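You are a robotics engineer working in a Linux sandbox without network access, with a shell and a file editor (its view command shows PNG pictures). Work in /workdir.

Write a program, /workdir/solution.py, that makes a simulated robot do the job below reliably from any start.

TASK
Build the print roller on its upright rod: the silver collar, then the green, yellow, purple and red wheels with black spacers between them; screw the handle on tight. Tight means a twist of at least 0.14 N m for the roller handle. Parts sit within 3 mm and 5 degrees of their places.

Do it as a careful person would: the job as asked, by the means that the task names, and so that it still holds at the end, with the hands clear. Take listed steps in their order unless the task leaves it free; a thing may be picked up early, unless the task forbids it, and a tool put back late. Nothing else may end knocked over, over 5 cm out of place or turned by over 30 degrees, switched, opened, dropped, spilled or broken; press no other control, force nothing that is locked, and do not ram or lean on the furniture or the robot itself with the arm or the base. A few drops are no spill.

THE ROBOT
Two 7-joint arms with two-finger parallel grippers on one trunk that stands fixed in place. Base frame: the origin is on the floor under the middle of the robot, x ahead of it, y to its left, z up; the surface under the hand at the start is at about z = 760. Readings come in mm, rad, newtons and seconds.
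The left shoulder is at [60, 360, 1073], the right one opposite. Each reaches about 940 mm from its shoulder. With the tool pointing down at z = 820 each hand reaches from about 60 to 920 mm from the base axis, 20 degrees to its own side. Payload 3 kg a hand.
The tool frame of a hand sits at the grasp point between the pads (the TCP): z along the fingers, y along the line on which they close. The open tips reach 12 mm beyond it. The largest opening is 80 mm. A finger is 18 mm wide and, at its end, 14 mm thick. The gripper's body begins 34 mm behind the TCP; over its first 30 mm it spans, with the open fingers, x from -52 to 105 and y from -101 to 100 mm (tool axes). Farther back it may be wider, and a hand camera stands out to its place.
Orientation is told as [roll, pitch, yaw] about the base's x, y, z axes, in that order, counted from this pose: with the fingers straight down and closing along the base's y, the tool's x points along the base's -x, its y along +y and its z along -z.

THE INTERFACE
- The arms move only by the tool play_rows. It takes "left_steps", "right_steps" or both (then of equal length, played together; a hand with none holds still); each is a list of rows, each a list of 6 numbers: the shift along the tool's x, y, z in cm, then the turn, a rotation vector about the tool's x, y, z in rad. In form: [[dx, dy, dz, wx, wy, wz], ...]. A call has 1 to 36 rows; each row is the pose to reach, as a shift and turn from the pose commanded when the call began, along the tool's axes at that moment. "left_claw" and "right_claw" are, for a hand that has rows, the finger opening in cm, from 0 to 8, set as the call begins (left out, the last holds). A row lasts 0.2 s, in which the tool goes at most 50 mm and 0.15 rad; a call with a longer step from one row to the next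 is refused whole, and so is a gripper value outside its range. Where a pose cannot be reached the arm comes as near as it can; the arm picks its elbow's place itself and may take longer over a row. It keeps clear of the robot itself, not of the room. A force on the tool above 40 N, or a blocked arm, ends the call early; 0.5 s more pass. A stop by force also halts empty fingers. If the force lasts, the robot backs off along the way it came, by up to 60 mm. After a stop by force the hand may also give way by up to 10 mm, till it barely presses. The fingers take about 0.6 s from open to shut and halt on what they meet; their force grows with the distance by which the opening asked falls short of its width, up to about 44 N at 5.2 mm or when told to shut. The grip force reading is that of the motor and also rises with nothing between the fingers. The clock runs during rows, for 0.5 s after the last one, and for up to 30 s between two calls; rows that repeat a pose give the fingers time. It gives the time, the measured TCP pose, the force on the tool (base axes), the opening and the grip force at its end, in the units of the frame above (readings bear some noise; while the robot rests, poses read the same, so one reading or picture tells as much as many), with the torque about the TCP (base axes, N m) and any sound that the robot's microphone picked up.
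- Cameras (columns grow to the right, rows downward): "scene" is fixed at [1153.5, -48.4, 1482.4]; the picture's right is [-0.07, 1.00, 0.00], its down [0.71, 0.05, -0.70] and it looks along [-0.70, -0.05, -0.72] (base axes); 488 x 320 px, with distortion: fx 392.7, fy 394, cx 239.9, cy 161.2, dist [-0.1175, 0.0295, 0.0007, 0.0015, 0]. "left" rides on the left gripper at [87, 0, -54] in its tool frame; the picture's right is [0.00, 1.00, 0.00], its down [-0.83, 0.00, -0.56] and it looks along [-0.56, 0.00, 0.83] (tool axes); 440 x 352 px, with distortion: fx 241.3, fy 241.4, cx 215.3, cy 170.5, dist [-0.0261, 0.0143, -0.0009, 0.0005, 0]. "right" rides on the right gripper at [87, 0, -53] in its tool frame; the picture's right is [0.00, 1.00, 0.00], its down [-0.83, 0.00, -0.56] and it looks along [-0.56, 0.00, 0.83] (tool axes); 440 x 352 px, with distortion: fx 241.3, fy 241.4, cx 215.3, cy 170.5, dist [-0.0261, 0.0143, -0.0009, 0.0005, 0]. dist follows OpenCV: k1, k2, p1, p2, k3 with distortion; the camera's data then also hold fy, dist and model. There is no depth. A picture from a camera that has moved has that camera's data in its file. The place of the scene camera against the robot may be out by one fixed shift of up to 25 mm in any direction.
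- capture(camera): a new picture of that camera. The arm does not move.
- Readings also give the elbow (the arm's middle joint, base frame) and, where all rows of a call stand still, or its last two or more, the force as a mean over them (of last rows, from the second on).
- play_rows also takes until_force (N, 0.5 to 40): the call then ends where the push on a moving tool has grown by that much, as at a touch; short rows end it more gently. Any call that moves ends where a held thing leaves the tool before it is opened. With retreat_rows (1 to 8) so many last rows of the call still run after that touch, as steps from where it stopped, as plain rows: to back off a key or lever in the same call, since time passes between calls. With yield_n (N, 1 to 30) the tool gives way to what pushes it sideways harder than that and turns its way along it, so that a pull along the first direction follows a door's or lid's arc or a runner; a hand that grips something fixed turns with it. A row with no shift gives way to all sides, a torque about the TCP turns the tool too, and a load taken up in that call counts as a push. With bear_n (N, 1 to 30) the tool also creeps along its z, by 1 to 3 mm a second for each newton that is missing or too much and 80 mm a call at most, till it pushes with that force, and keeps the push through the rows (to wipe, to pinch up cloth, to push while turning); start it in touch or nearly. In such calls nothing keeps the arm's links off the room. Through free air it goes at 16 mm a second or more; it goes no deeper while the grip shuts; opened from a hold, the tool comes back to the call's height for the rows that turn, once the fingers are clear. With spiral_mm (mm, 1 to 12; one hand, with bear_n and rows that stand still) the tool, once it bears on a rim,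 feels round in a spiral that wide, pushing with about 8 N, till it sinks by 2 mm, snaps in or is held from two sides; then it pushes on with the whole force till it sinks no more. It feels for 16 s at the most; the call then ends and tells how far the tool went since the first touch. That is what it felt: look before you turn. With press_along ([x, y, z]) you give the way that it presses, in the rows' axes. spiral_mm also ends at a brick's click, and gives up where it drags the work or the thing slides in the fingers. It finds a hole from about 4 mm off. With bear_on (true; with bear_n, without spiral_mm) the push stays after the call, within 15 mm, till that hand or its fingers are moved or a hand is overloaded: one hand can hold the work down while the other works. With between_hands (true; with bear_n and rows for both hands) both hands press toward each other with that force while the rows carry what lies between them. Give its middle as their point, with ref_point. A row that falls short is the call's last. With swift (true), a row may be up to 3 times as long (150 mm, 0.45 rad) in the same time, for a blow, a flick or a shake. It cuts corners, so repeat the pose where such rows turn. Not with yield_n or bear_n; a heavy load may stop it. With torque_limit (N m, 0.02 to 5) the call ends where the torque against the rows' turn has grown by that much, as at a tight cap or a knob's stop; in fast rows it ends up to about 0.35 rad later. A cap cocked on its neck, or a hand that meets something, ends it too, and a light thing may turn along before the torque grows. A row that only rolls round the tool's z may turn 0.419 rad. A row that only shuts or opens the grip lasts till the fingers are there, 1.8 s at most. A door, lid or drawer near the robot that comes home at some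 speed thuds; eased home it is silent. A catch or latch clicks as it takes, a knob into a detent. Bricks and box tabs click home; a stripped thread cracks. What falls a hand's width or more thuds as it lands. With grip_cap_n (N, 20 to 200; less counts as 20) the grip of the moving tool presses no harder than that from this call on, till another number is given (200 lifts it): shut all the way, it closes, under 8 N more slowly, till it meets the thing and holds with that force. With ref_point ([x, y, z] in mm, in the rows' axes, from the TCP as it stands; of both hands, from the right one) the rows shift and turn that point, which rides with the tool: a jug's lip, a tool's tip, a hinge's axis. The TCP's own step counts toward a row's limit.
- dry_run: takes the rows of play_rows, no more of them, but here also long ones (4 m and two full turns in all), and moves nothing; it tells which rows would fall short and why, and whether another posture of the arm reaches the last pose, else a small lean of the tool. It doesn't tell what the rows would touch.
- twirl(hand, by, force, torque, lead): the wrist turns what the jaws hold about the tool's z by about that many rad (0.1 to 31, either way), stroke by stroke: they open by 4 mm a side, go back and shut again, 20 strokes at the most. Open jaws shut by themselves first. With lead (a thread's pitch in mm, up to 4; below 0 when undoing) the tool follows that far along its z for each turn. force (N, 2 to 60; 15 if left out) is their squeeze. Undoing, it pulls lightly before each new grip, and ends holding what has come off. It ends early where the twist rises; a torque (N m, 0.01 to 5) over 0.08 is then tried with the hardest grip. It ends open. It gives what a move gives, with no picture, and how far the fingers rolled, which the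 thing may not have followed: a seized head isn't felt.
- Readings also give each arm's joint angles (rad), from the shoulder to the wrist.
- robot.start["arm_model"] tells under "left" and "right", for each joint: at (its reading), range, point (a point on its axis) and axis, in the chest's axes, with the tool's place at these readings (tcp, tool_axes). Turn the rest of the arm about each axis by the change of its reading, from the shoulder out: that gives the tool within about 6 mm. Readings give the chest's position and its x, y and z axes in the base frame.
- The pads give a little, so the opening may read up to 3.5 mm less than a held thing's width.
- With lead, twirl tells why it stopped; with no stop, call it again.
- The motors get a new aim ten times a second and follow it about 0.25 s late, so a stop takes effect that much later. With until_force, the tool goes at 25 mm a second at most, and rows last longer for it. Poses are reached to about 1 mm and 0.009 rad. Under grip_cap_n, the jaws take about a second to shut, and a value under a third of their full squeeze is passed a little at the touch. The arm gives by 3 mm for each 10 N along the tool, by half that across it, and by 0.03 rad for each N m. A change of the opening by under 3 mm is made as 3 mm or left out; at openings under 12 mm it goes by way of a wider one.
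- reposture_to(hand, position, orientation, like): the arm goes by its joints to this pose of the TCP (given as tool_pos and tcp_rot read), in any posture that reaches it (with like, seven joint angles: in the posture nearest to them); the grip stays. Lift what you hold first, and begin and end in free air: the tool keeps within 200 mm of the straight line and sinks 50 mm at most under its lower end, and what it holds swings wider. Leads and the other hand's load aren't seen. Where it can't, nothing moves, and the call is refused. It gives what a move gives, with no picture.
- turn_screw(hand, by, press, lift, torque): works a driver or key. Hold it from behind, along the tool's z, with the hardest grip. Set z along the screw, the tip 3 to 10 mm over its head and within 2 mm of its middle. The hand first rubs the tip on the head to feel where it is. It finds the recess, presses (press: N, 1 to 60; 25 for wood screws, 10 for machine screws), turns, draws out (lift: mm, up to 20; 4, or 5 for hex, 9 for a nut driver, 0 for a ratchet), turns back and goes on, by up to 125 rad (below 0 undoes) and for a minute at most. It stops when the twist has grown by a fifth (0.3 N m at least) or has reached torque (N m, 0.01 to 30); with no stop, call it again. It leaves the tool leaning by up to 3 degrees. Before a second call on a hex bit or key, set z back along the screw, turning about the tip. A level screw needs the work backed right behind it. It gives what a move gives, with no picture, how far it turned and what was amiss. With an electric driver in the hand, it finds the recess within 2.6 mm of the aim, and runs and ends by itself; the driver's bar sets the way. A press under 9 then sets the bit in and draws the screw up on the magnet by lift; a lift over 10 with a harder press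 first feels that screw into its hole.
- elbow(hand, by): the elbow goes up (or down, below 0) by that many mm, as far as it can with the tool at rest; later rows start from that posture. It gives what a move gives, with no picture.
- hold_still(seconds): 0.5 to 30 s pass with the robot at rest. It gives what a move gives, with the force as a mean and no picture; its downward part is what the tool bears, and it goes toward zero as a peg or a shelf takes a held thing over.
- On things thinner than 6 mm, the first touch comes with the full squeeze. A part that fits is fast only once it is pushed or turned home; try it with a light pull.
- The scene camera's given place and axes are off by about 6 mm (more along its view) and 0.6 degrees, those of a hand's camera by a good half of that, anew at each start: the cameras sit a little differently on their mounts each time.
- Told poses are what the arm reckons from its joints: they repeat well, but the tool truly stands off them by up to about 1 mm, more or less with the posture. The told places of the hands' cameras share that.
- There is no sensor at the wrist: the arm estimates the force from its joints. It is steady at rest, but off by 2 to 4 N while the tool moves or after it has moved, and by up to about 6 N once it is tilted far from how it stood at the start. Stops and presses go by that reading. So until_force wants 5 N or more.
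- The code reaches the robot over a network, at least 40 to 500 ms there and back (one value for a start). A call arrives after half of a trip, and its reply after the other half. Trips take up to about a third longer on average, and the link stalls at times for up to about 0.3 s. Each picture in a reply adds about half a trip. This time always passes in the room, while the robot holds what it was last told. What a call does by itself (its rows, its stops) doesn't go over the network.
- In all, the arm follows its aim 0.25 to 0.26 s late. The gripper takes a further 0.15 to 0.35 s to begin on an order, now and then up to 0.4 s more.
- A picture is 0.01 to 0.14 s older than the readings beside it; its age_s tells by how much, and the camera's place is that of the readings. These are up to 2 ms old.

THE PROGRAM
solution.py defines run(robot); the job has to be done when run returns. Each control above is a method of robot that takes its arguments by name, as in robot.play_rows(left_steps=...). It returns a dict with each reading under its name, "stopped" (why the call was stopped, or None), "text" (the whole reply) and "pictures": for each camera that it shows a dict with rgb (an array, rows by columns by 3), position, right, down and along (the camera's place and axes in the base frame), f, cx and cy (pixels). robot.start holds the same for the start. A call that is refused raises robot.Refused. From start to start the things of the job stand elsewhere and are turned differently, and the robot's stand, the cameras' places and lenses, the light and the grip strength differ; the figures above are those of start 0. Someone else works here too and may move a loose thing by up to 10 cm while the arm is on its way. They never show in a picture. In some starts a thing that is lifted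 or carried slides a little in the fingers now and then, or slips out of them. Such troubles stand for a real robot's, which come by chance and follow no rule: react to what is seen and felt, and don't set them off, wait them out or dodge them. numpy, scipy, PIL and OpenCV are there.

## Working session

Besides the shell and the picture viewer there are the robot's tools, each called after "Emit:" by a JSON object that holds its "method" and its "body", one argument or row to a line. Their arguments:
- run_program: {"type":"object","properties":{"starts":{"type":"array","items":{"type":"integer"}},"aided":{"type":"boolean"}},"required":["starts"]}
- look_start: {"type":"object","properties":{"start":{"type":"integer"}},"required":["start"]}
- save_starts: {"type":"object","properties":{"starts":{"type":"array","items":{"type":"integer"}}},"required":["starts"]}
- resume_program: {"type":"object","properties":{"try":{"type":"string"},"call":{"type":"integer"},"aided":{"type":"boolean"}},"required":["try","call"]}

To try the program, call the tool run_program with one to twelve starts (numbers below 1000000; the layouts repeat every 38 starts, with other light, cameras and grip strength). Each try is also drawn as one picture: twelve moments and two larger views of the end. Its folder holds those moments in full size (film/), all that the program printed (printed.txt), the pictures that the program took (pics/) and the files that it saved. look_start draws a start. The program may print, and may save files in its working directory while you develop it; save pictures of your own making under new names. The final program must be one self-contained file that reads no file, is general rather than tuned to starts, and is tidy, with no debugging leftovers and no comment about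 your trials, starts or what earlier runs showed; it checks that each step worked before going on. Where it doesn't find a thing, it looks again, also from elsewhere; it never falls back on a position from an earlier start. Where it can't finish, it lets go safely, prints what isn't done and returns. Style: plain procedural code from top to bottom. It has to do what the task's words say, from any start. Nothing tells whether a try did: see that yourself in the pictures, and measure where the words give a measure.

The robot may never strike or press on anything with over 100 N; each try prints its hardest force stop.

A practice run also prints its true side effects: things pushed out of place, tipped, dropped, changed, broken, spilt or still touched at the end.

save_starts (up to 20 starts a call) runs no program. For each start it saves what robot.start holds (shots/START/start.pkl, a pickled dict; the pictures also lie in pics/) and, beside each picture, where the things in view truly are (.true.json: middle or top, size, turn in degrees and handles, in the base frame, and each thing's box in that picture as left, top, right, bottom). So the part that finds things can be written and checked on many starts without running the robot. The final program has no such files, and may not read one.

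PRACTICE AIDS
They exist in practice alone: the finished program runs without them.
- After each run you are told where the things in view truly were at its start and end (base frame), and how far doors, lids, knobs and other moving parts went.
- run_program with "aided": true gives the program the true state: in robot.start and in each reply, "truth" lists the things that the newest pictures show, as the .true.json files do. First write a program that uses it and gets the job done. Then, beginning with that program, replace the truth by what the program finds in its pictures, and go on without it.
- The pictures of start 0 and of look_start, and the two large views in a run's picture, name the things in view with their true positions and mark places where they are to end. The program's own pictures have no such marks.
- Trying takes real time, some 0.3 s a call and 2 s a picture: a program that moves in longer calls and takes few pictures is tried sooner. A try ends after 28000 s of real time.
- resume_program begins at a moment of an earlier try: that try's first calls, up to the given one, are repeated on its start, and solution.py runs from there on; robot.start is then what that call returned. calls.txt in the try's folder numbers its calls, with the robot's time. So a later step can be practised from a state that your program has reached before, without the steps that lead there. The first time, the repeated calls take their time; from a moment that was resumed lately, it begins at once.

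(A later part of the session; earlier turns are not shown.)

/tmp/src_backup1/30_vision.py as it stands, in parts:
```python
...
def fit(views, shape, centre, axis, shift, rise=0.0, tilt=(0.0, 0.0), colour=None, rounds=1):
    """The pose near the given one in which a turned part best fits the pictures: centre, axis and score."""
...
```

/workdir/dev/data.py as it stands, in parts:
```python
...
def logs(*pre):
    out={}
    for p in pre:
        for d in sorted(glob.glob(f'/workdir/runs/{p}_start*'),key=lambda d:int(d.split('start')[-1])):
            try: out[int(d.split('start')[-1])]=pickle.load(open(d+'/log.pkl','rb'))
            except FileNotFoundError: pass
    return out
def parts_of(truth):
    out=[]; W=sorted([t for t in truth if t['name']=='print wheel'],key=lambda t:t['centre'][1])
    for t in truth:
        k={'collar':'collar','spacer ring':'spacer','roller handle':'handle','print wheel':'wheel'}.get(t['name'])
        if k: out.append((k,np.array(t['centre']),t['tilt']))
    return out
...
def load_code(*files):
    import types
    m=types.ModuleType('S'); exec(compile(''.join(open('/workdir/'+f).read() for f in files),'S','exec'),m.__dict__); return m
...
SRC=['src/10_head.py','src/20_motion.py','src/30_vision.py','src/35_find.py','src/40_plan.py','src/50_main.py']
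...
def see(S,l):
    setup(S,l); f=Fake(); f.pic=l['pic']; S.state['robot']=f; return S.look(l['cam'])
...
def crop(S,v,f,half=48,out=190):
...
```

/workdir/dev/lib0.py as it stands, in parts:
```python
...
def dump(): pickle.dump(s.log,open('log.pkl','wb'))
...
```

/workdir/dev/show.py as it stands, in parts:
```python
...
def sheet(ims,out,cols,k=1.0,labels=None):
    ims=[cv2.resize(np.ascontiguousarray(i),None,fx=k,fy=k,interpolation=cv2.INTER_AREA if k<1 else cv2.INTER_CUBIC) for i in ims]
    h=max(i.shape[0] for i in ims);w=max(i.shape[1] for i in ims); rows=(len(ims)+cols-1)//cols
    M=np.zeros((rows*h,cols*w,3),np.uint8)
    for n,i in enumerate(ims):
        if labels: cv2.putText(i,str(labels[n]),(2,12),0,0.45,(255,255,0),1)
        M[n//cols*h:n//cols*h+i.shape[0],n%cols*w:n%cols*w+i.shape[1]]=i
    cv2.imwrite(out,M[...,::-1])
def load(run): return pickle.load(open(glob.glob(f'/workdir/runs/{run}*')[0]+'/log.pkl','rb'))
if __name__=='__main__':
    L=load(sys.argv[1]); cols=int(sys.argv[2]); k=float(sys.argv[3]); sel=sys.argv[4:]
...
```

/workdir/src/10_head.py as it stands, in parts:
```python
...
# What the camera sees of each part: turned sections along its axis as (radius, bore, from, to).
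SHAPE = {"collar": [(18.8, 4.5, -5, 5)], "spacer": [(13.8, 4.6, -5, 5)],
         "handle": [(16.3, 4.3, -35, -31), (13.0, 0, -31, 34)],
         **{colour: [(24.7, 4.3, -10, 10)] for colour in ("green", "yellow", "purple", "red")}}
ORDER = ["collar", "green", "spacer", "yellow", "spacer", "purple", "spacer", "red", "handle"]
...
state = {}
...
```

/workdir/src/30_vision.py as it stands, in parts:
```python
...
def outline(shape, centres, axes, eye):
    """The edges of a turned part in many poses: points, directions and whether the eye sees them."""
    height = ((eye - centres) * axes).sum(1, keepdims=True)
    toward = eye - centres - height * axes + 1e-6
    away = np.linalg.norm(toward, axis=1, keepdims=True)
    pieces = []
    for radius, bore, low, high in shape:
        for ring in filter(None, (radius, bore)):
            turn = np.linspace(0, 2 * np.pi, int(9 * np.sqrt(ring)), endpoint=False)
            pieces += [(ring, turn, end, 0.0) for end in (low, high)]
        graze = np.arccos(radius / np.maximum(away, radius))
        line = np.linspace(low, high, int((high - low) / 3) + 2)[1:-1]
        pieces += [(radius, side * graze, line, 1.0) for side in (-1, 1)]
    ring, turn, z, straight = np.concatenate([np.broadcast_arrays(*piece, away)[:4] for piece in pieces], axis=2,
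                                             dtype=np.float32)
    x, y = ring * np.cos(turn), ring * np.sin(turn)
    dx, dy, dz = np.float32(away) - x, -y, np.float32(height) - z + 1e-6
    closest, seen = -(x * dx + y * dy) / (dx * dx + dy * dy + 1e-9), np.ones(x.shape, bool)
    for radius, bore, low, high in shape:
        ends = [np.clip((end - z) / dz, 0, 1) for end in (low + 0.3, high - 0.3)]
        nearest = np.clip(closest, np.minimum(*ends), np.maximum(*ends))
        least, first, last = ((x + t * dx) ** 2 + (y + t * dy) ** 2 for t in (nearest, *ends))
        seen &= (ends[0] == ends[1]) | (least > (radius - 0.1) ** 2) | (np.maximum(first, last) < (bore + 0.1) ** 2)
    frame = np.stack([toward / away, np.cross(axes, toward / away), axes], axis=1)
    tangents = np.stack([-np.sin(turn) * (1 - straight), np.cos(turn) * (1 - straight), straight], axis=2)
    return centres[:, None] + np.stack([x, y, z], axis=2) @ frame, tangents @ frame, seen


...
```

```bash
cd /workdir; cat > /tmp/held.py <<'E'
import sys; sys.path.insert(0,'/workdir/dev')
from data import *
import cv2
S=load_code(*SRC)
cases=[]
for s,L in logs('018').items():
    for l in L:
        if not l['tag'].startswith('put_on_rod'): continue
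        st=pickle.loads(l['state']); S.state.clear(); S.state.update(st); h=l['cam']; kind=S.ORDER[len(st['built'])]
        P=[p for p in parts_of(l['truth']) if np.linalg.norm(p[1]-st[h]['pose'][:3])<35]
        if not P: continue
        cases.append((s,l,st,kind,P[0][1],P[0][2]))
pickle.dump(cases,open('/tmp/cases.pkl','wb'))
ims=[];labs=[]
for s,l,st,kind,c,t in cases:
    if kind in('green','yellow','purple','red') and s in(1,4,5):
        S.state.clear(); S.state.update(st); v=see(S,l)
        ims.append(crop(S,v,dict(kind=kind,centre=c,axis=S.UP),34,300)); labs.append('%d %s t%d'%(s,kind,t))
print(len(cases),len(ims)); sheet(ims[:12],'/tmp/a.png',4,1,labs[:12])
E
python3 /tmp/held.py
```

```text
44 14
```

View /tmp/a.png

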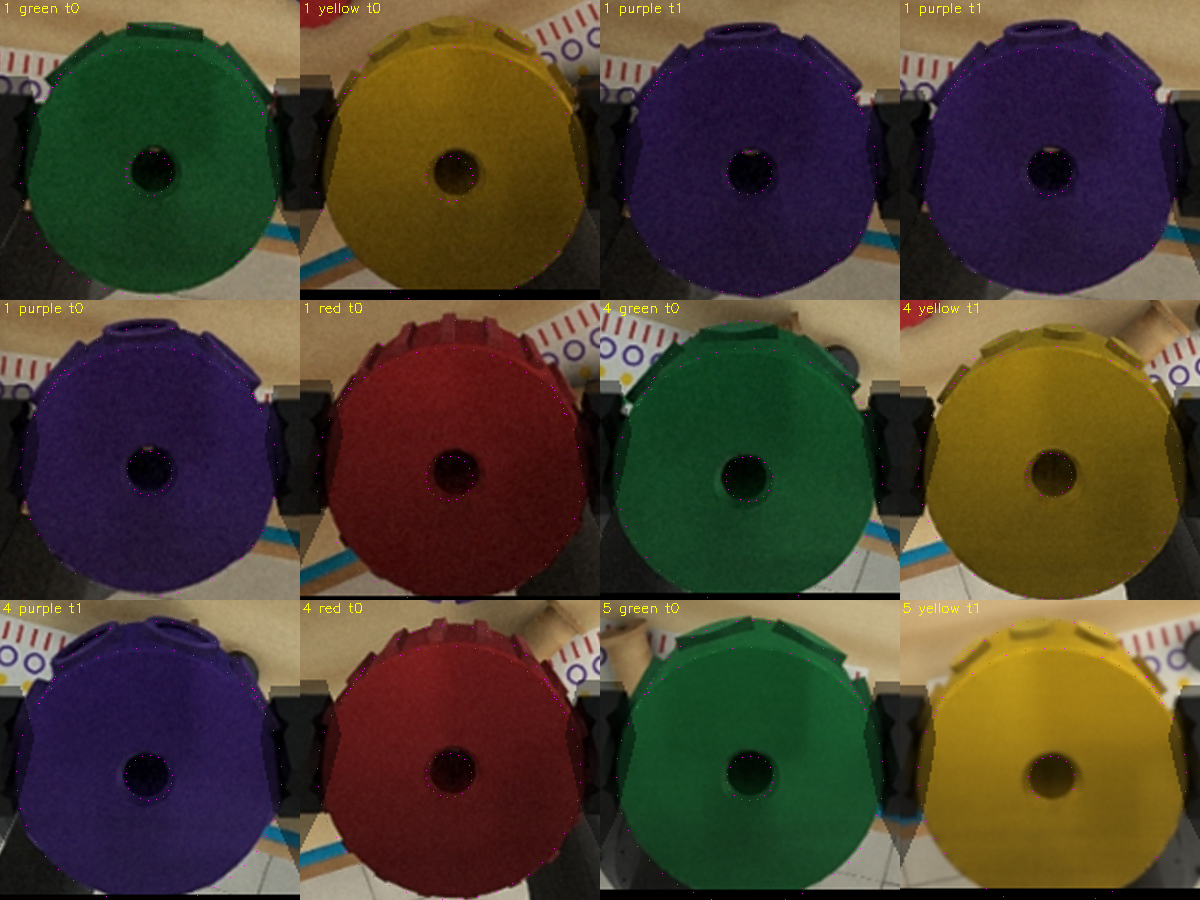

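```bash
cd /workdir; nproc; cat > /tmp/held2.py <<'E'
import sys,types; sys.path.insert(0,'/workdir/dev')
from data import *
import cv2; cv2.setNumThreads(1)
from multiprocessing import Pool
cases=pickle.load(open('/tmp/cases.pkl','rb'))
src=''.join(open('/workdir/'+f).read() for f in SRC)
V={'A':[], 'B':[('int(9 * np.sqrt(ring))','36')],
   'C':[('int(9 * np.sqrt(ring))','36'),('(24.7, 4.3, -10, 10)','(24.7, 4.15, -10, 10)'),('(13.8, 4.6, -5, 5)','(13.8, 4.3, -5, 5)')],
   'D':[('int(9 * np.sqrt(ring))','36'),('(24.7, 4.3, -10, 10)','(24.7, 4.3, 9, 10)')]}
def job(name):
    t=src
    for a,b in V[name]: assert a in t; t=t.replace(a,b)
    S=types.ModuleType('S'); exec(t,S.__dict__); out=[]
    for s,l,st,kind,c,tl in cases:
        if tl>2: continue
        S.state.clear(); S.state.update(st); v=see(S,l); row=[]
        for d,(shift,rise,tilt) in (([0.7,0.5,0.5],(1.5,0.8,0.03)),([0.7,0.5,0.5],(4.0,4.0,0.2)),([3,0,-3],(4.0,4.0,0.2)),([3,0,-3],(4.0,2.0,0.1))):
            ce,ax,sc=S.fit([v],S.SHAPE[kind],c+d,S.UP,shift,rise,(tilt,tilt),kind if kind=='handle' else None,rounds=3)
            e=ce-c-(35*(ax-S.UP) if kind=='handle' else 0)
            row.append((np.linalg.norm(e[:2]),e[2],np.degrees(np.arccos(ax[2])),sc))
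        out.append((kind,row))
    msg=name+'\n'
    for kind in S.SIZE:
        R=np.array([r for k,r in out if k==kind])
        msg+='  %-7s n%d '%(kind,len(R))+' | '.join('xy %.1f/%.1f z %+.1f/%.1f t %.0f/%2.0f s %.2f'%(R[:,j,0].mean(),R[:,j,0].max(),R[:,j,1].mean(),abs(R[:,j,1]).max(),R[:,j,2].mean(),R[:,j,2].max(),R[:,j,3].mean()) for j in range(4))+'\n'
    return msg
if __name__=='__main__':
    print(''.join(Pool(2).map(job,list(V))))
E
time python3 /tmp/held2.py
```

```text
2
A
  collar  n5 xy 0.5/0.8 z -0.1/0.5 t 1/ 2 s 0.67 | xy 0.5/0.7 z -0.9/1.5 t 2/ 3 s 0.69 | xy 0.5/0.9 z -1.6/2.7 t 2/ 4 s 0.68 | xy 0.6/1.0 z -1.8/2.5 t 1/ 2 s 0.68
  spacer  n13 xy 0.9/1.4 z -0.1/0.5 t 1/ 2 s 0.74 | xy 1.0/1.8 z -2.1/3.4 t 2/ 5 s 0.79 | xy 1.1/2.0 z -2.7/3.7 t 2/ 5 s 0.78 | xy 1.2/1.9 z -2.7/3.7 t 2/ 4 s 0.78
  green   n5 xy 1.0/1.4 z +0.2/0.4 t 1/ 2 s 0.73 | xy 1.3/2.1 z +0.1/1.0 t 3/ 4 s 0.76 | xy 0.9/1.5 z -0.9/1.8 t 2/ 4 s 0.74 | xy 0.9/1.6 z -1.2/1.9 t 2/ 4 s 0.73
  yellow  n4 xy 1.2/1.8 z +0.3/0.6 t 1/ 1 s 0.67 | xy 0.9/1.3 z -0.2/0.9 t 2/ 5 s 0.70 | xy 0.9/1.3 z -0.3/1.0 t 3/ 5 s 0.69 | xy 0.8/1.3 z -0.7/1.4 t 3/ 5 s 0.67
  purple  n7 xy 1.0/1.3 z +0.4/1.0 t 1/ 2 s 0.62 | xy 2.0/3.4 z +1.8/3.9 t 3/ 9 s 0.66 | xy 1.3/3.2 z +0.1/3.8 t 3/ 5 s 0.65 | xy 0.7/0.9 z -1.4/2.5 t 2/ 4 s 0.62
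  red     n4 xy 1.2/1.9 z +0.4/0.5 t 1/ 1 s 0.70 | xy 1.0/1.7 z -0.1/0.7 t 2/ 3 s 0.73 | xy 1.0/1.8 z -0.2/0.7 t 3/ 4 s 0.72 | xy 0.9/1.6 z -0.5/0.8 t 2/ 3 s 0.70
  handle  n4 xy 0.8/1.4 z -0.1/0.4 t 0/ 1 s 0.66 | xy 0.9/1.5 z -1.2/1.5 t 0/ 1 s 0.69 | xy 0.9/1.6 z -1.4/1.7 t 0/ 1 s 0.68 | xy 1.0/1.6 z -1.9/2.2 t 0/ 1 s 0.67
B
  collar  n5 xy 0.5/0.8 z +0.2/0.6 t 1/ 2 s 0.65 | xy 0.6/1.1 z -1.1/2.8 t 3/ 6 s 0.67 | xy 0.7/1.1 z -2.1/3.3 t 3/ 4 s 0.67 | xy 0.7/1.3 z -2.2/3.1 t 3/ 4 s 0.67
  spacer  n13 xy 0.9/1.5 z +0.1/0.4 t 1/ 2 s 0.73 | xy 1.1/1.9 z -2.3/4.2 t 3/ 5 s 0.77 | xy 1.4/2.3 z -3.1/5.0 t 4/ 5 s 0.77 | xy 1.3/2.3 z -3.0/3.9 t 3/ 5 s 0.76
  green   n5 xy 1.2/1.8 z +0.3/0.8 t 1/ 1 s 0.76 | xy 1.1/1.5 z -0.3/1.2 t 2/ 3 s 0.77 | xy 0.9/1.4 z -0.7/1.4 t 2/ 3 s 0.76 | xy 0.7/1.3 z -1.3/1.7 t 2/ 3 s 0.75
  yellow  n4 xy 1.0/1.5 z +0.2/0.4 t 1/ 2 s 0.71 | xy 1.0/1.4 z -0.1/0.6 t 3/ 4 s 0.73 | xy 0.9/1.4 z -0.3/0.8 t 2/ 4 s 0.72 | xy 0.8/1.3 z -0.7/1.1 t 2/ 3 s 0.70
  purple  n7 xy 0.9/1.3 z +0.3/1.1 t 1/ 2 s 0.65 | xy 2.0/3.7 z +1.8/4.5 t 3/ 5 s 0.69 | xy 1.0/3.6 z +0.1/4.4 t 3/ 5 s 0.67 | xy 0.6/1.0 z -1.5/2.3 t 4/ 5 s 0.66
  red     n4 xy 1.2/1.8 z +0.3/0.5 t 1/ 2 s 0.72 | xy 1.1/1.6 z -0.1/0.8 t 2/ 3 s 0.75 | xy 1.1/1.6 z -0.3/1.0 t 3/ 3 s 0.73 | xy 0.7/1.3 z -0.9/1.7 t 2/ 3 s 0.72
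  handle  n4 xy 0.7/1.2 z +0.0/0.2 t 1/ 1 s 0.67 | xy 0.9/1.5 z -1.1/1.8 t 0/ 1 s 0.69 | xy 0.9/1.6 z -1.5/2.0 t 0/ 1 s 0.68 | xy 1.0/1.6 z -1.9/2.2 t 0/ 1 s 0.67
C
  collar  n5 xy 0.5/0.8 z +0.2/0.6 t 1/ 2 s 0.65 | xy 0.6/1.1 z -1.1/2.8 t 3/ 6 s 0.67 | xy 0.7/1.1 z -2.1/3.3 t 3/ 4 s 0.67 | xy 0.7/1.3 z -2.2/3.1 t 3/ 4 s 0.67
  spacer  n13 xy 0.9/1.4 z +0.0/0.3 t 2/ 3 s 0.72 | xy 1.0/1.8 z -1.9/3.8 t 5/ 6 s 0.76 | xy 1.2/2.0 z -2.4/4.1 t 4/ 6 s 0.76 | xy 1.2/2.1 z -2.6/3.8 t 4/ 6 s 0.75
  green   n5 xy 1.3/1.8 z +0.5/0.8 t 1/ 1 s 0.75 | xy 1.3/1.7 z -0.0/1.1 t 3/ 4 s 0.77 | xy 0.9/1.4 z -0.7/1.5 t 3/ 5 s 0.76 | xy 0.8/1.4 z -1.3/1.6 t 2/ 5 s 0.75
  yellow  n4 xy 1.0/1.5 z +0.2/0.5 t 1/ 1 s 0.70 | xy 0.9/1.4 z +0.0/0.8 t 3/ 5 s 0.73 | xy 0.9/1.4 z -0.1/0.6 t 2/ 3 s 0.71 | xy 0.8/1.4 z -0.5/1.0 t 2/ 4 s 0.70
  purple  n7 xy 0.7/1.3 z +0.2/0.5 t 1/ 2 s 0.66 | xy 2.2/3.8 z +2.2/4.6 t 3/ 5 s 0.69 | xy 1.2/3.5 z +0.5/4.4 t 3/ 5 s 0.67 | xy 0.6/1.3 z -1.4/2.4 t 3/ 6 s 0.66
  red     n4 xy 1.2/1.8 z +0.3/0.6 t 1/ 2 s 0.72 | xy 1.0/1.6 z +0.0/1.0 t 3/ 4 s 0.75 | xy 1.1/1.7 z -0.1/0.6 t 2/ 3 s 0.73 | xy 0.7/1.3 z -0.8/1.7 t 2/ 3 s 0.72
  handle  n4 xy 0.7/1.2 z +0.0/0.2 t 1/ 1 s 0.67 | xy 0.9/1.5 z -1.1/1.8 t 0/ 1 s 0.69 | xy 0.9/1.6 z -1.5/2.0 t 0/ 1 s 0.68 | xy 1.0/1.6 z -1.9/2.2 t 0/ 1 s 0.67
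D
  collar  n5 xy 0.5/0.8 z +0.2/0.6 t 1/ 2 s 0.65 | xy 0.6/1.1 z -1.1/2.8 t 3/ 6 s 0.67 | xy 0.7/1.1 z -2.1/3.3 t 3/ 4 s 0.67 | xy 0.7/1.3 z -2.2/3.1 t 3/ 4 s 0.67
  spacer  n13 xy 0.9/1.5 z +0.1/0.4 t 1/ 2 s 0.73 | xy 1.1/1.9 z -2.3/4.2 t 3/ 5 s 0.77 | xy 1.4/2.3 z -3.1/5.0 t 4/ 5 s 0.77 | xy 1.3/2.3 z -3.0/3.9 t 3/ 5 s 0.76
  green   n5 xy 1.1/1.3 z +0.5/0.7 t 1/ 2 s 0.76 | xy 1.1/2.1 z +0.3/1.8 t 2/ 3 s 0.77 | xy 1.3/1.8 z -0.6/2.2 t 2/ 3 s 0.76 | xy 0.9/1.4 z -1.4/2.1 t 2/ 3 s 0.75
  yellow  n4 xy 1.3/1.8 z +0.5/0.8 t 1/ 1 s 0.71 | xy 1.2/1.8 z +0.7/1.2 t 2/ 4 s 0.72 | xy 0.9/1.7 z +0.1/0.9 t 3/ 4 s 0.71 | xy 1.0/1.6 z -1.3/2.4 t 3/ 4 s 0.69
  purple  n7 xy 0.8/1.1 z +0.2/0.7 t 1/ 2 s 0.70 | xy 0.5/0.9 z -0.7/1.4 t 3/ 5 s 0.72 | xy 0.5/0.9 z -0.8/2.2 t 3/ 4 s 0.71 | xy 0.6/0.9 z -1.3/2.3 t 3/ 4 s 0.70
  red     n4 xy 1.2/1.8 z +0.3/0.5 t 1/ 1 s 0.72 | xy 1.0/1.6 z -0.2/0.6 t 3/ 3 s 0.74 | xy 1.0/1.6 z -0.6/1.3 t 3/ 4 s 0.73 | xy 1.1/1.5 z -1.4/1.8 t 3/ 3 s 0.72
  handle  n4 xy 0.7/1.2 z +0.0/0.2 t 1/ 1 s 0.67 | xy 0.9/1.5 z -1.1/1.8 t 0/ 1 s 0.69 | xy 0.9/1.6 z -1.5/2.0 t 0/ 1 s 0.68 | xy 1.0/1.6 z -1.9/2.2 t 0/ 1 s 0.67

real	0m37.366s
user	1m9.972s
sys	0m0.465s
```

```bash
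cd /workdir; python3 - <<'E'
t=open('/tmp/held2.py').read()
a=t.index("V={"); b=t.index("def job")
t=t[:a]+"""V={'E':[('(24.7, 4.3, -10, 10)','(24.7, 4.3, 9, 10)'),('(13.8, 4.6, -5, 5)','(13.4, 4.5, -5, 5)')],
 'F':[('(24.7, 4.3, -10, 10)','(24.6, 4.3, 9, 10)'),('(13.8, 4.6, -5, 5)','(13.4, 4.5, 4, 5)'),('(18.8, 4.5, -5, 5)','(18.6, 4.5, 4, 5)')]}
"""+t[b:]
open('/tmp/held2.py','w').write(t)
E
python3 /tmp/held2.py; for s in 4 5 19; do echo == $s; grep -v "^ " runs/018_start$s/dbg.txt | grep -E "HELD handle|GRIP handle|REST|HANDLE|TURNED|SHORT|TOP handle" | cut -c1-190; grep -E "turn_till" runs/018_start$s/dbg.txt | grep STOP | cut -c1-230; done
```

```text
E
  collar  n5 xy 0.5/0.8 z -0.1/0.5 t 1/ 2 s 0.67 | xy 0.5/0.7 z -0.9/1.5 t 2/ 3 s 0.69 | xy 0.5/0.9 z -1.6/2.7 t 2/ 4 s 0.68 | xy 0.6/1.0 z -1.8/2.5 t 1/ 2 s 0.68
  spacer  n13 xy 1.1/1.5 z +0.5/0.9 t 1/ 2 s 0.77 | xy 1.0/1.5 z +0.2/2.0 t 3/ 6 s 0.79 | xy 0.9/1.5 z -0.4/1.9 t 4/ 6 s 0.77 | xy 0.8/1.7 z -1.2/2.1 t 3/ 5 s 0.76
  green   n5 xy 1.0/1.4 z +0.1/0.5 t 1/ 1 s 0.72 | xy 1.3/1.8 z -0.2/1.3 t 3/ 4 s 0.75 | xy 1.2/1.5 z -0.5/1.5 t 3/ 4 s 0.73 | xy 0.7/1.3 z -1.4/1.7 t 3/ 4 s 0.72
  yellow  n4 xy 1.4/1.9 z +0.6/1.0 t 1/ 2 s 0.67 | xy 1.2/2.1 z +0.5/1.1 t 3/ 5 s 0.69 | xy 1.1/2.0 z +0.4/0.9 t 3/ 5 s 0.68 | xy 1.1/1.3 z -0.9/1.7 t 2/ 3 s 0.66
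  purple  n7 xy 0.8/1.1 z +0.3/0.8 t 1/ 2 s 0.66 | xy 2.5/5.7 z +2.5/7.6 t 2/ 4 s 0.69 | xy 1.1/4.3 z +0.2/6.1 t 2/ 4 s 0.67 | xy 0.6/1.0 z -1.2/1.8 t 3/ 4 s 0.65
  red     n4 xy 1.1/1.6 z +0.4/0.6 t 1/ 1 s 0.70 | xy 1.1/1.9 z +0.1/1.0 t 2/ 2 s 0.72 | xy 0.8/1.2 z -0.6/1.5 t 3/ 5 s 0.71 | xy 0.9/1.4 z -1.3/2.4 t 3/ 3 s 0.70
  handle  n4 xy 0.8/1.4 z -0.1/0.4 t 0/ 1 s 0.66 | xy 0.9/1.5 z -1.2/1.5 t 0/ 1 s 0.69 | xy 0.9/1.6 z -1.4/1.7 t 0/ 1 s 0.68 | xy 1.0/1.6 z -1.9/2.2 t 0/ 1 s 0.67
F
  collar  n5 xy 0.6/1.0 z +0.4/1.0 t 1/ 2 s 0.65 | xy 0.8/1.5 z +0.2/1.8 t 4/ 6 s 0.69 | xy 0.7/1.1 z -0.9/1.7 t 3/ 5 s 0.68 | xy 0.7/1.3 z -1.8/2.1 t 2/ 4 s 0.67
  spacer  n13 xy 1.1/1.5 z +0.5/1.1 t 1/ 2 s 0.71 | xy 1.4/3.4 z +1.0/3.5 t 3/ 5 s 0.73 | xy 1.0/1.7 z -0.5/3.0 t 4/ 8 s 0.71 | xy 0.8/1.5 z -1.4/2.4 t 3/ 5 s 0.70
  green   n5 xy 1.1/1.5 z +0.3/0.8 t 1/ 1 s 0.73 | xy 1.3/2.0 z +0.2/1.5 t 3/ 4 s 0.75 | xy 1.2/1.6 z -0.0/0.9 t 3/ 4 s 0.73 | xy 0.9/1.5 z -1.5/2.3 t 2/ 4 s 0.72
  yellow  n4 xy 1.4/1.8 z +0.7/1.1 t 1/ 2 s 0.67 | xy 1.3/2.1 z +0.8/1.4 t 3/ 5 s 0.69 | xy 1.3/2.0 z +0.6/1.2 t 3/ 4 s 0.68 | xy 1.1/1.3 z -0.7/1.4 t 2/ 3 s 0.66
  purple  n7 xy 0.9/1.2 z +0.4/1.0 t 1/ 2 s 0.66 | xy 1.9/5.9 z +1.9/7.9 t 2/ 4 s 0.69 | xy 1.1/4.7 z +0.6/7.0 t 3/ 4 s 0.67 | xy 0.5/0.8 z -0.9/1.3 t 3/ 4 s 0.65
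  red     n4 xy 1.2/1.7 z +0.5/0.8 t 1/ 2 s 0.70 | xy 1.2/2.0 z +0.2/1.2 t 3/ 5 s 0.72 | xy 1.1/1.5 z -0.8/1.5 t 4/ 5 s 0.70 | xy 0.8/1.3 z -1.1/2.0 t 3/ 3 s 0.69
  handle  n4 xy 0.8/1.4 z -0.1/0.4 t 0/ 1 s 0.66 | xy 0.9/1.5 z -1.2/1.5 t 0/ 1 s 0.69 | xy 0.9/1.6 z -1.4/1.7 t 0/ 1 s 0.68 | xy 1.0/1.6 z -1.9/2.2 t 0/ 1 s 0.67

== 4
GRIP handle left [546.73, -5.23, 786.4, -1.09, -0.36] clear 4.4 score 0.52 [-0.46, 0.89, -0.08] err [0.9, 0.1, -1.0] tilt 94
GRIP handle left [547.18, -5.39, 786.56, -1.09, -0.33] clear 3.2 score 0.37 [-0.46, 0.89, -0.05] err [1.4, -0.1, -0.7] tilt 94
HELD handle True [-18.0, 0.6, 8.6] pitch 74 tilt 93 err [1.4, 0.3, 0.2] tilt 93
REST [565.84, 212.41, 823.77, 2.01, 1.29]
GRIP handle left [566.7, 209.81, 826.89, -3.14, 0.52] clear 95.9 score 0.60 [0.0, 0.0, 1.0] err [10.7, 232.8, -20.0] tilt 93
GRIP handle left [567.3, 209.42, 826.89, -3.14, 0.52] clear 95.1 score 0.55 [0.0, 0.0, 1.0] err [0.3, -0.6, 0.0] tilt 0
HELD handle True [-11.0, 1.3, 19.7] pitch 31 tilt 1 err [0.4, -1.1, -0.6] tilt 0
HELD handle True [-11.5, 1.0, 20.1] pitch 30 tilt 1 err [-0.9, -0.9, -1.0] tilt 0
TOP handle ([645.2, -1.4, 998.7], 'err [0.2, -1.4, -1.3] tilt 0')
HANDLE [643.0, -0.3, 999.0] err [-1.0, 0.7, -1.0] tilt 0 [('roller handle', 114.0, [965.0, 1035.0]), ('roller rod', -90.0, [769.0, 972.0])]
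TURNED (np.float64(25.188443328973946), True)
HANDLE [644.2, -0.6, 995.1] err [0.2, 0.4, 0.1] tilt 0 [('roller handle', 112.0, [960.0, 1030.0]), ('roller rod', -92.0, [769.0, 972.0])]
  #251 t506 r turn_till_tight<screw_handle [642.9, 0.9, 1016.8] [-0.0, 0.0, 1.76] F [-0.5, 0.0, -1.7] Tz 0.02 gap 25.6 STOP stopped in row 18 (right hand): the torque grew by the amount asked; the commanded pose is now the measure
  #256 t516 r turn_till_tight<screw_handle [642.9, -0.4, 1016.8] [0.0, -0.0, -2.72] F [-0.9, 1.4, -2.5] Tz 0.09 gap 26.0 STOP stopped in row 3 (right hand): the torque grew by the amount asked; the commanded pose is now the measur
== 5
GRIP handle left [652.97, 48.98, 785.89, 0.55, -0.36] clear 29.8 score 0.41 [-0.85, -0.52, -0.08] err [-1.8, 1.2, -1.5] tilt 94
GRIP handle left [658.16, 48.98, 787.1, 0.51, -0.34] clear 43.0 score 0.62 [-0.87, -0.49, -0.06] err [3.6, 0.9, -0.2] tilt 94
HELD handle True [-9.4, -0.8, 5.5] pitch 74 tilt 94 err [1.8, -0.2, 0.6] tilt 93
REST [714.89, 212.02, 814.64, 2.08, 1.3]
GRIP handle left [716.69, 209.58, 826.89, -3.14, 0.52] clear 96.5 score 0.60 [0.0, 0.0, 1.0] err [50.7, 155.6, -20.0] tilt 93
GRIP handle left [716.18, 209.21, 826.89, -3.14, 0.52] clear 96.3 score 0.53 [0.0, 0.0, 1.0] err [0.2, 0.2, 0.0] tilt 0
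HELD handle True [-11.5, -0.1, 19.7] pitch 30 tilt 1 err [0.6, 0.1, -0.7] tilt 0
HELD handle True [-11.5, -0.8, 20.1] pitch 31 tilt 0 err [-0.2, 0.2, -0.2] tilt 0
TOP handle ([795.4, -0.0, 997.9], 'err [0.4, -0.0, -2.1] tilt 0')
HANDLE [795.7, -0.5, 998.4] err [0.7, -0.5, -1.6] tilt 0 [('roller handle', 94.0, [965.0, 1035.0]), ('roller rod', -90.0, [769.0, 972.0])]
TURNED (np.float64(25.60131562384027), True)
HANDLE [795.3, 0.3, 995.4] err [0.3, 0.3, 0.4] tilt 0 [('roller handle', 85.0, [960.0, 1030.0]), ('roller rod', -99.0, [769.0, 972.0])]
  #264 t555 l turn_till_tight<screw_handle [795.8, -0.7, 1016.6] [0.0, -0.52, -0.46] F [-0.6, -0.6, 0.1] Tz 0.16 gap 25.9 STOP stopped in row 9 (left hand): the torque grew by the amount asked; the commanded pose is now the measur
  #290 t625 l turn_till_tight<screw_handle [795.6, -0.6, 1016.0] [0.0, -0.52, 0.29] F [-3.4, 0.7, 1.9] Tz -0.21 gap 25.9 STOP stopped in row 3 (left hand): the torque grew by the amount asked; the commanded pose is now the measure
  #297 t636 l turn_till_tight<screw_handle [795.6, -0.0, 1016.0] [0.0, -0.52, 0.51] F [-1.9, 1.4, 2.1] Tz -0.25 gap 25.9 STOP stopped in row 2 (left hand): the torque grew by the amount asked; the commanded pose is now the measure
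== 19
GRIP handle right [521.26, -232.47, 784.63, 2.76, -0.33] clear 16.5 score 0.65 [0.93, -0.37, -0.05] err [0.1, -0.1, -0.6] tilt 90
GRIP handle right [518.88, -231.5, 784.39, 2.75, -0.28] clear 16.6 score 0.65 [0.93, -0.38, 0.0] err [-2.2, 1.0, -0.6] tilt 90
HELD handle True [-10.3, 0.0, 4.9] pitch 74 tilt 90 err [-1.5, 0.8, 0.2] tilt 90
REST [616.45, -201.6, 815.31, -2.02, 1.29]
GRIP handle right [617.5, -199.63, 826.89, 3.14, 0.52] clear 60.3 score 0.60 [0.0, 0.0, 1.0] err [107.5, 28.4, -18.0] tilt 90
GRIP handle right [617.9, -200.35, 826.89, 3.14, 0.52] clear 59.5 score 0.54 [0.0, 0.0, 1.0] err [-0.1, -0.3, 0.0] tilt 0
HELD handle True [-11.8, 0.0, 20.1] pitch 30 tilt 0 err [-0.1, -0.4, -1.2] tilt 0
HELD handle True [-12.0, 0.5, 20.5] pitch 31 tilt 1 err [-0.2, -0.5, -0.1] tilt 0
TOP handle ([695.2, -49.7, 998.5], 'err [0.2, 0.3, -1.5] tilt 0')
HANDLE [694.9, -49.6, 998.3] err [-0.1, 0.4, -1.7] tilt 0 [('roller handle', 140.0, [965.0, 1035.0]), ('roller rod', -90.0, [769.0, 972.0])]
TURNED (np.float64(25.369065888689505), True)
HANDLE [694.3, -51.1, 995.0] err [-0.7, -0.1, 0.0] tilt 0 [('roller handle', 127.0, [960.0, 1030.0]), ('roller rod', -103.0, [769.0, 972.0])]
  #262 t531 r turn_till_tight<screw_handle [694.6, -50.1, 1015.9] [0.0, -0.0, 1.5] F [-0.8, -2.1, 0.0] Tz -0.13 gap 25.7 STOP stopped in row 18 (right hand): the torque grew by the amount asked; the commanded pose is now the measu
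  #269 t542 r turn_till_tight<screw_handle [694.5, -49.3, 1016.1] [0.0, -0.0, -2.79] F [-0.8, -2.9, -1.0] Tz -0.06 gap 25.7 STOP stopped in row 2 (right hand): the torque grew by the amount asked; the commanded pose is now the mea
```

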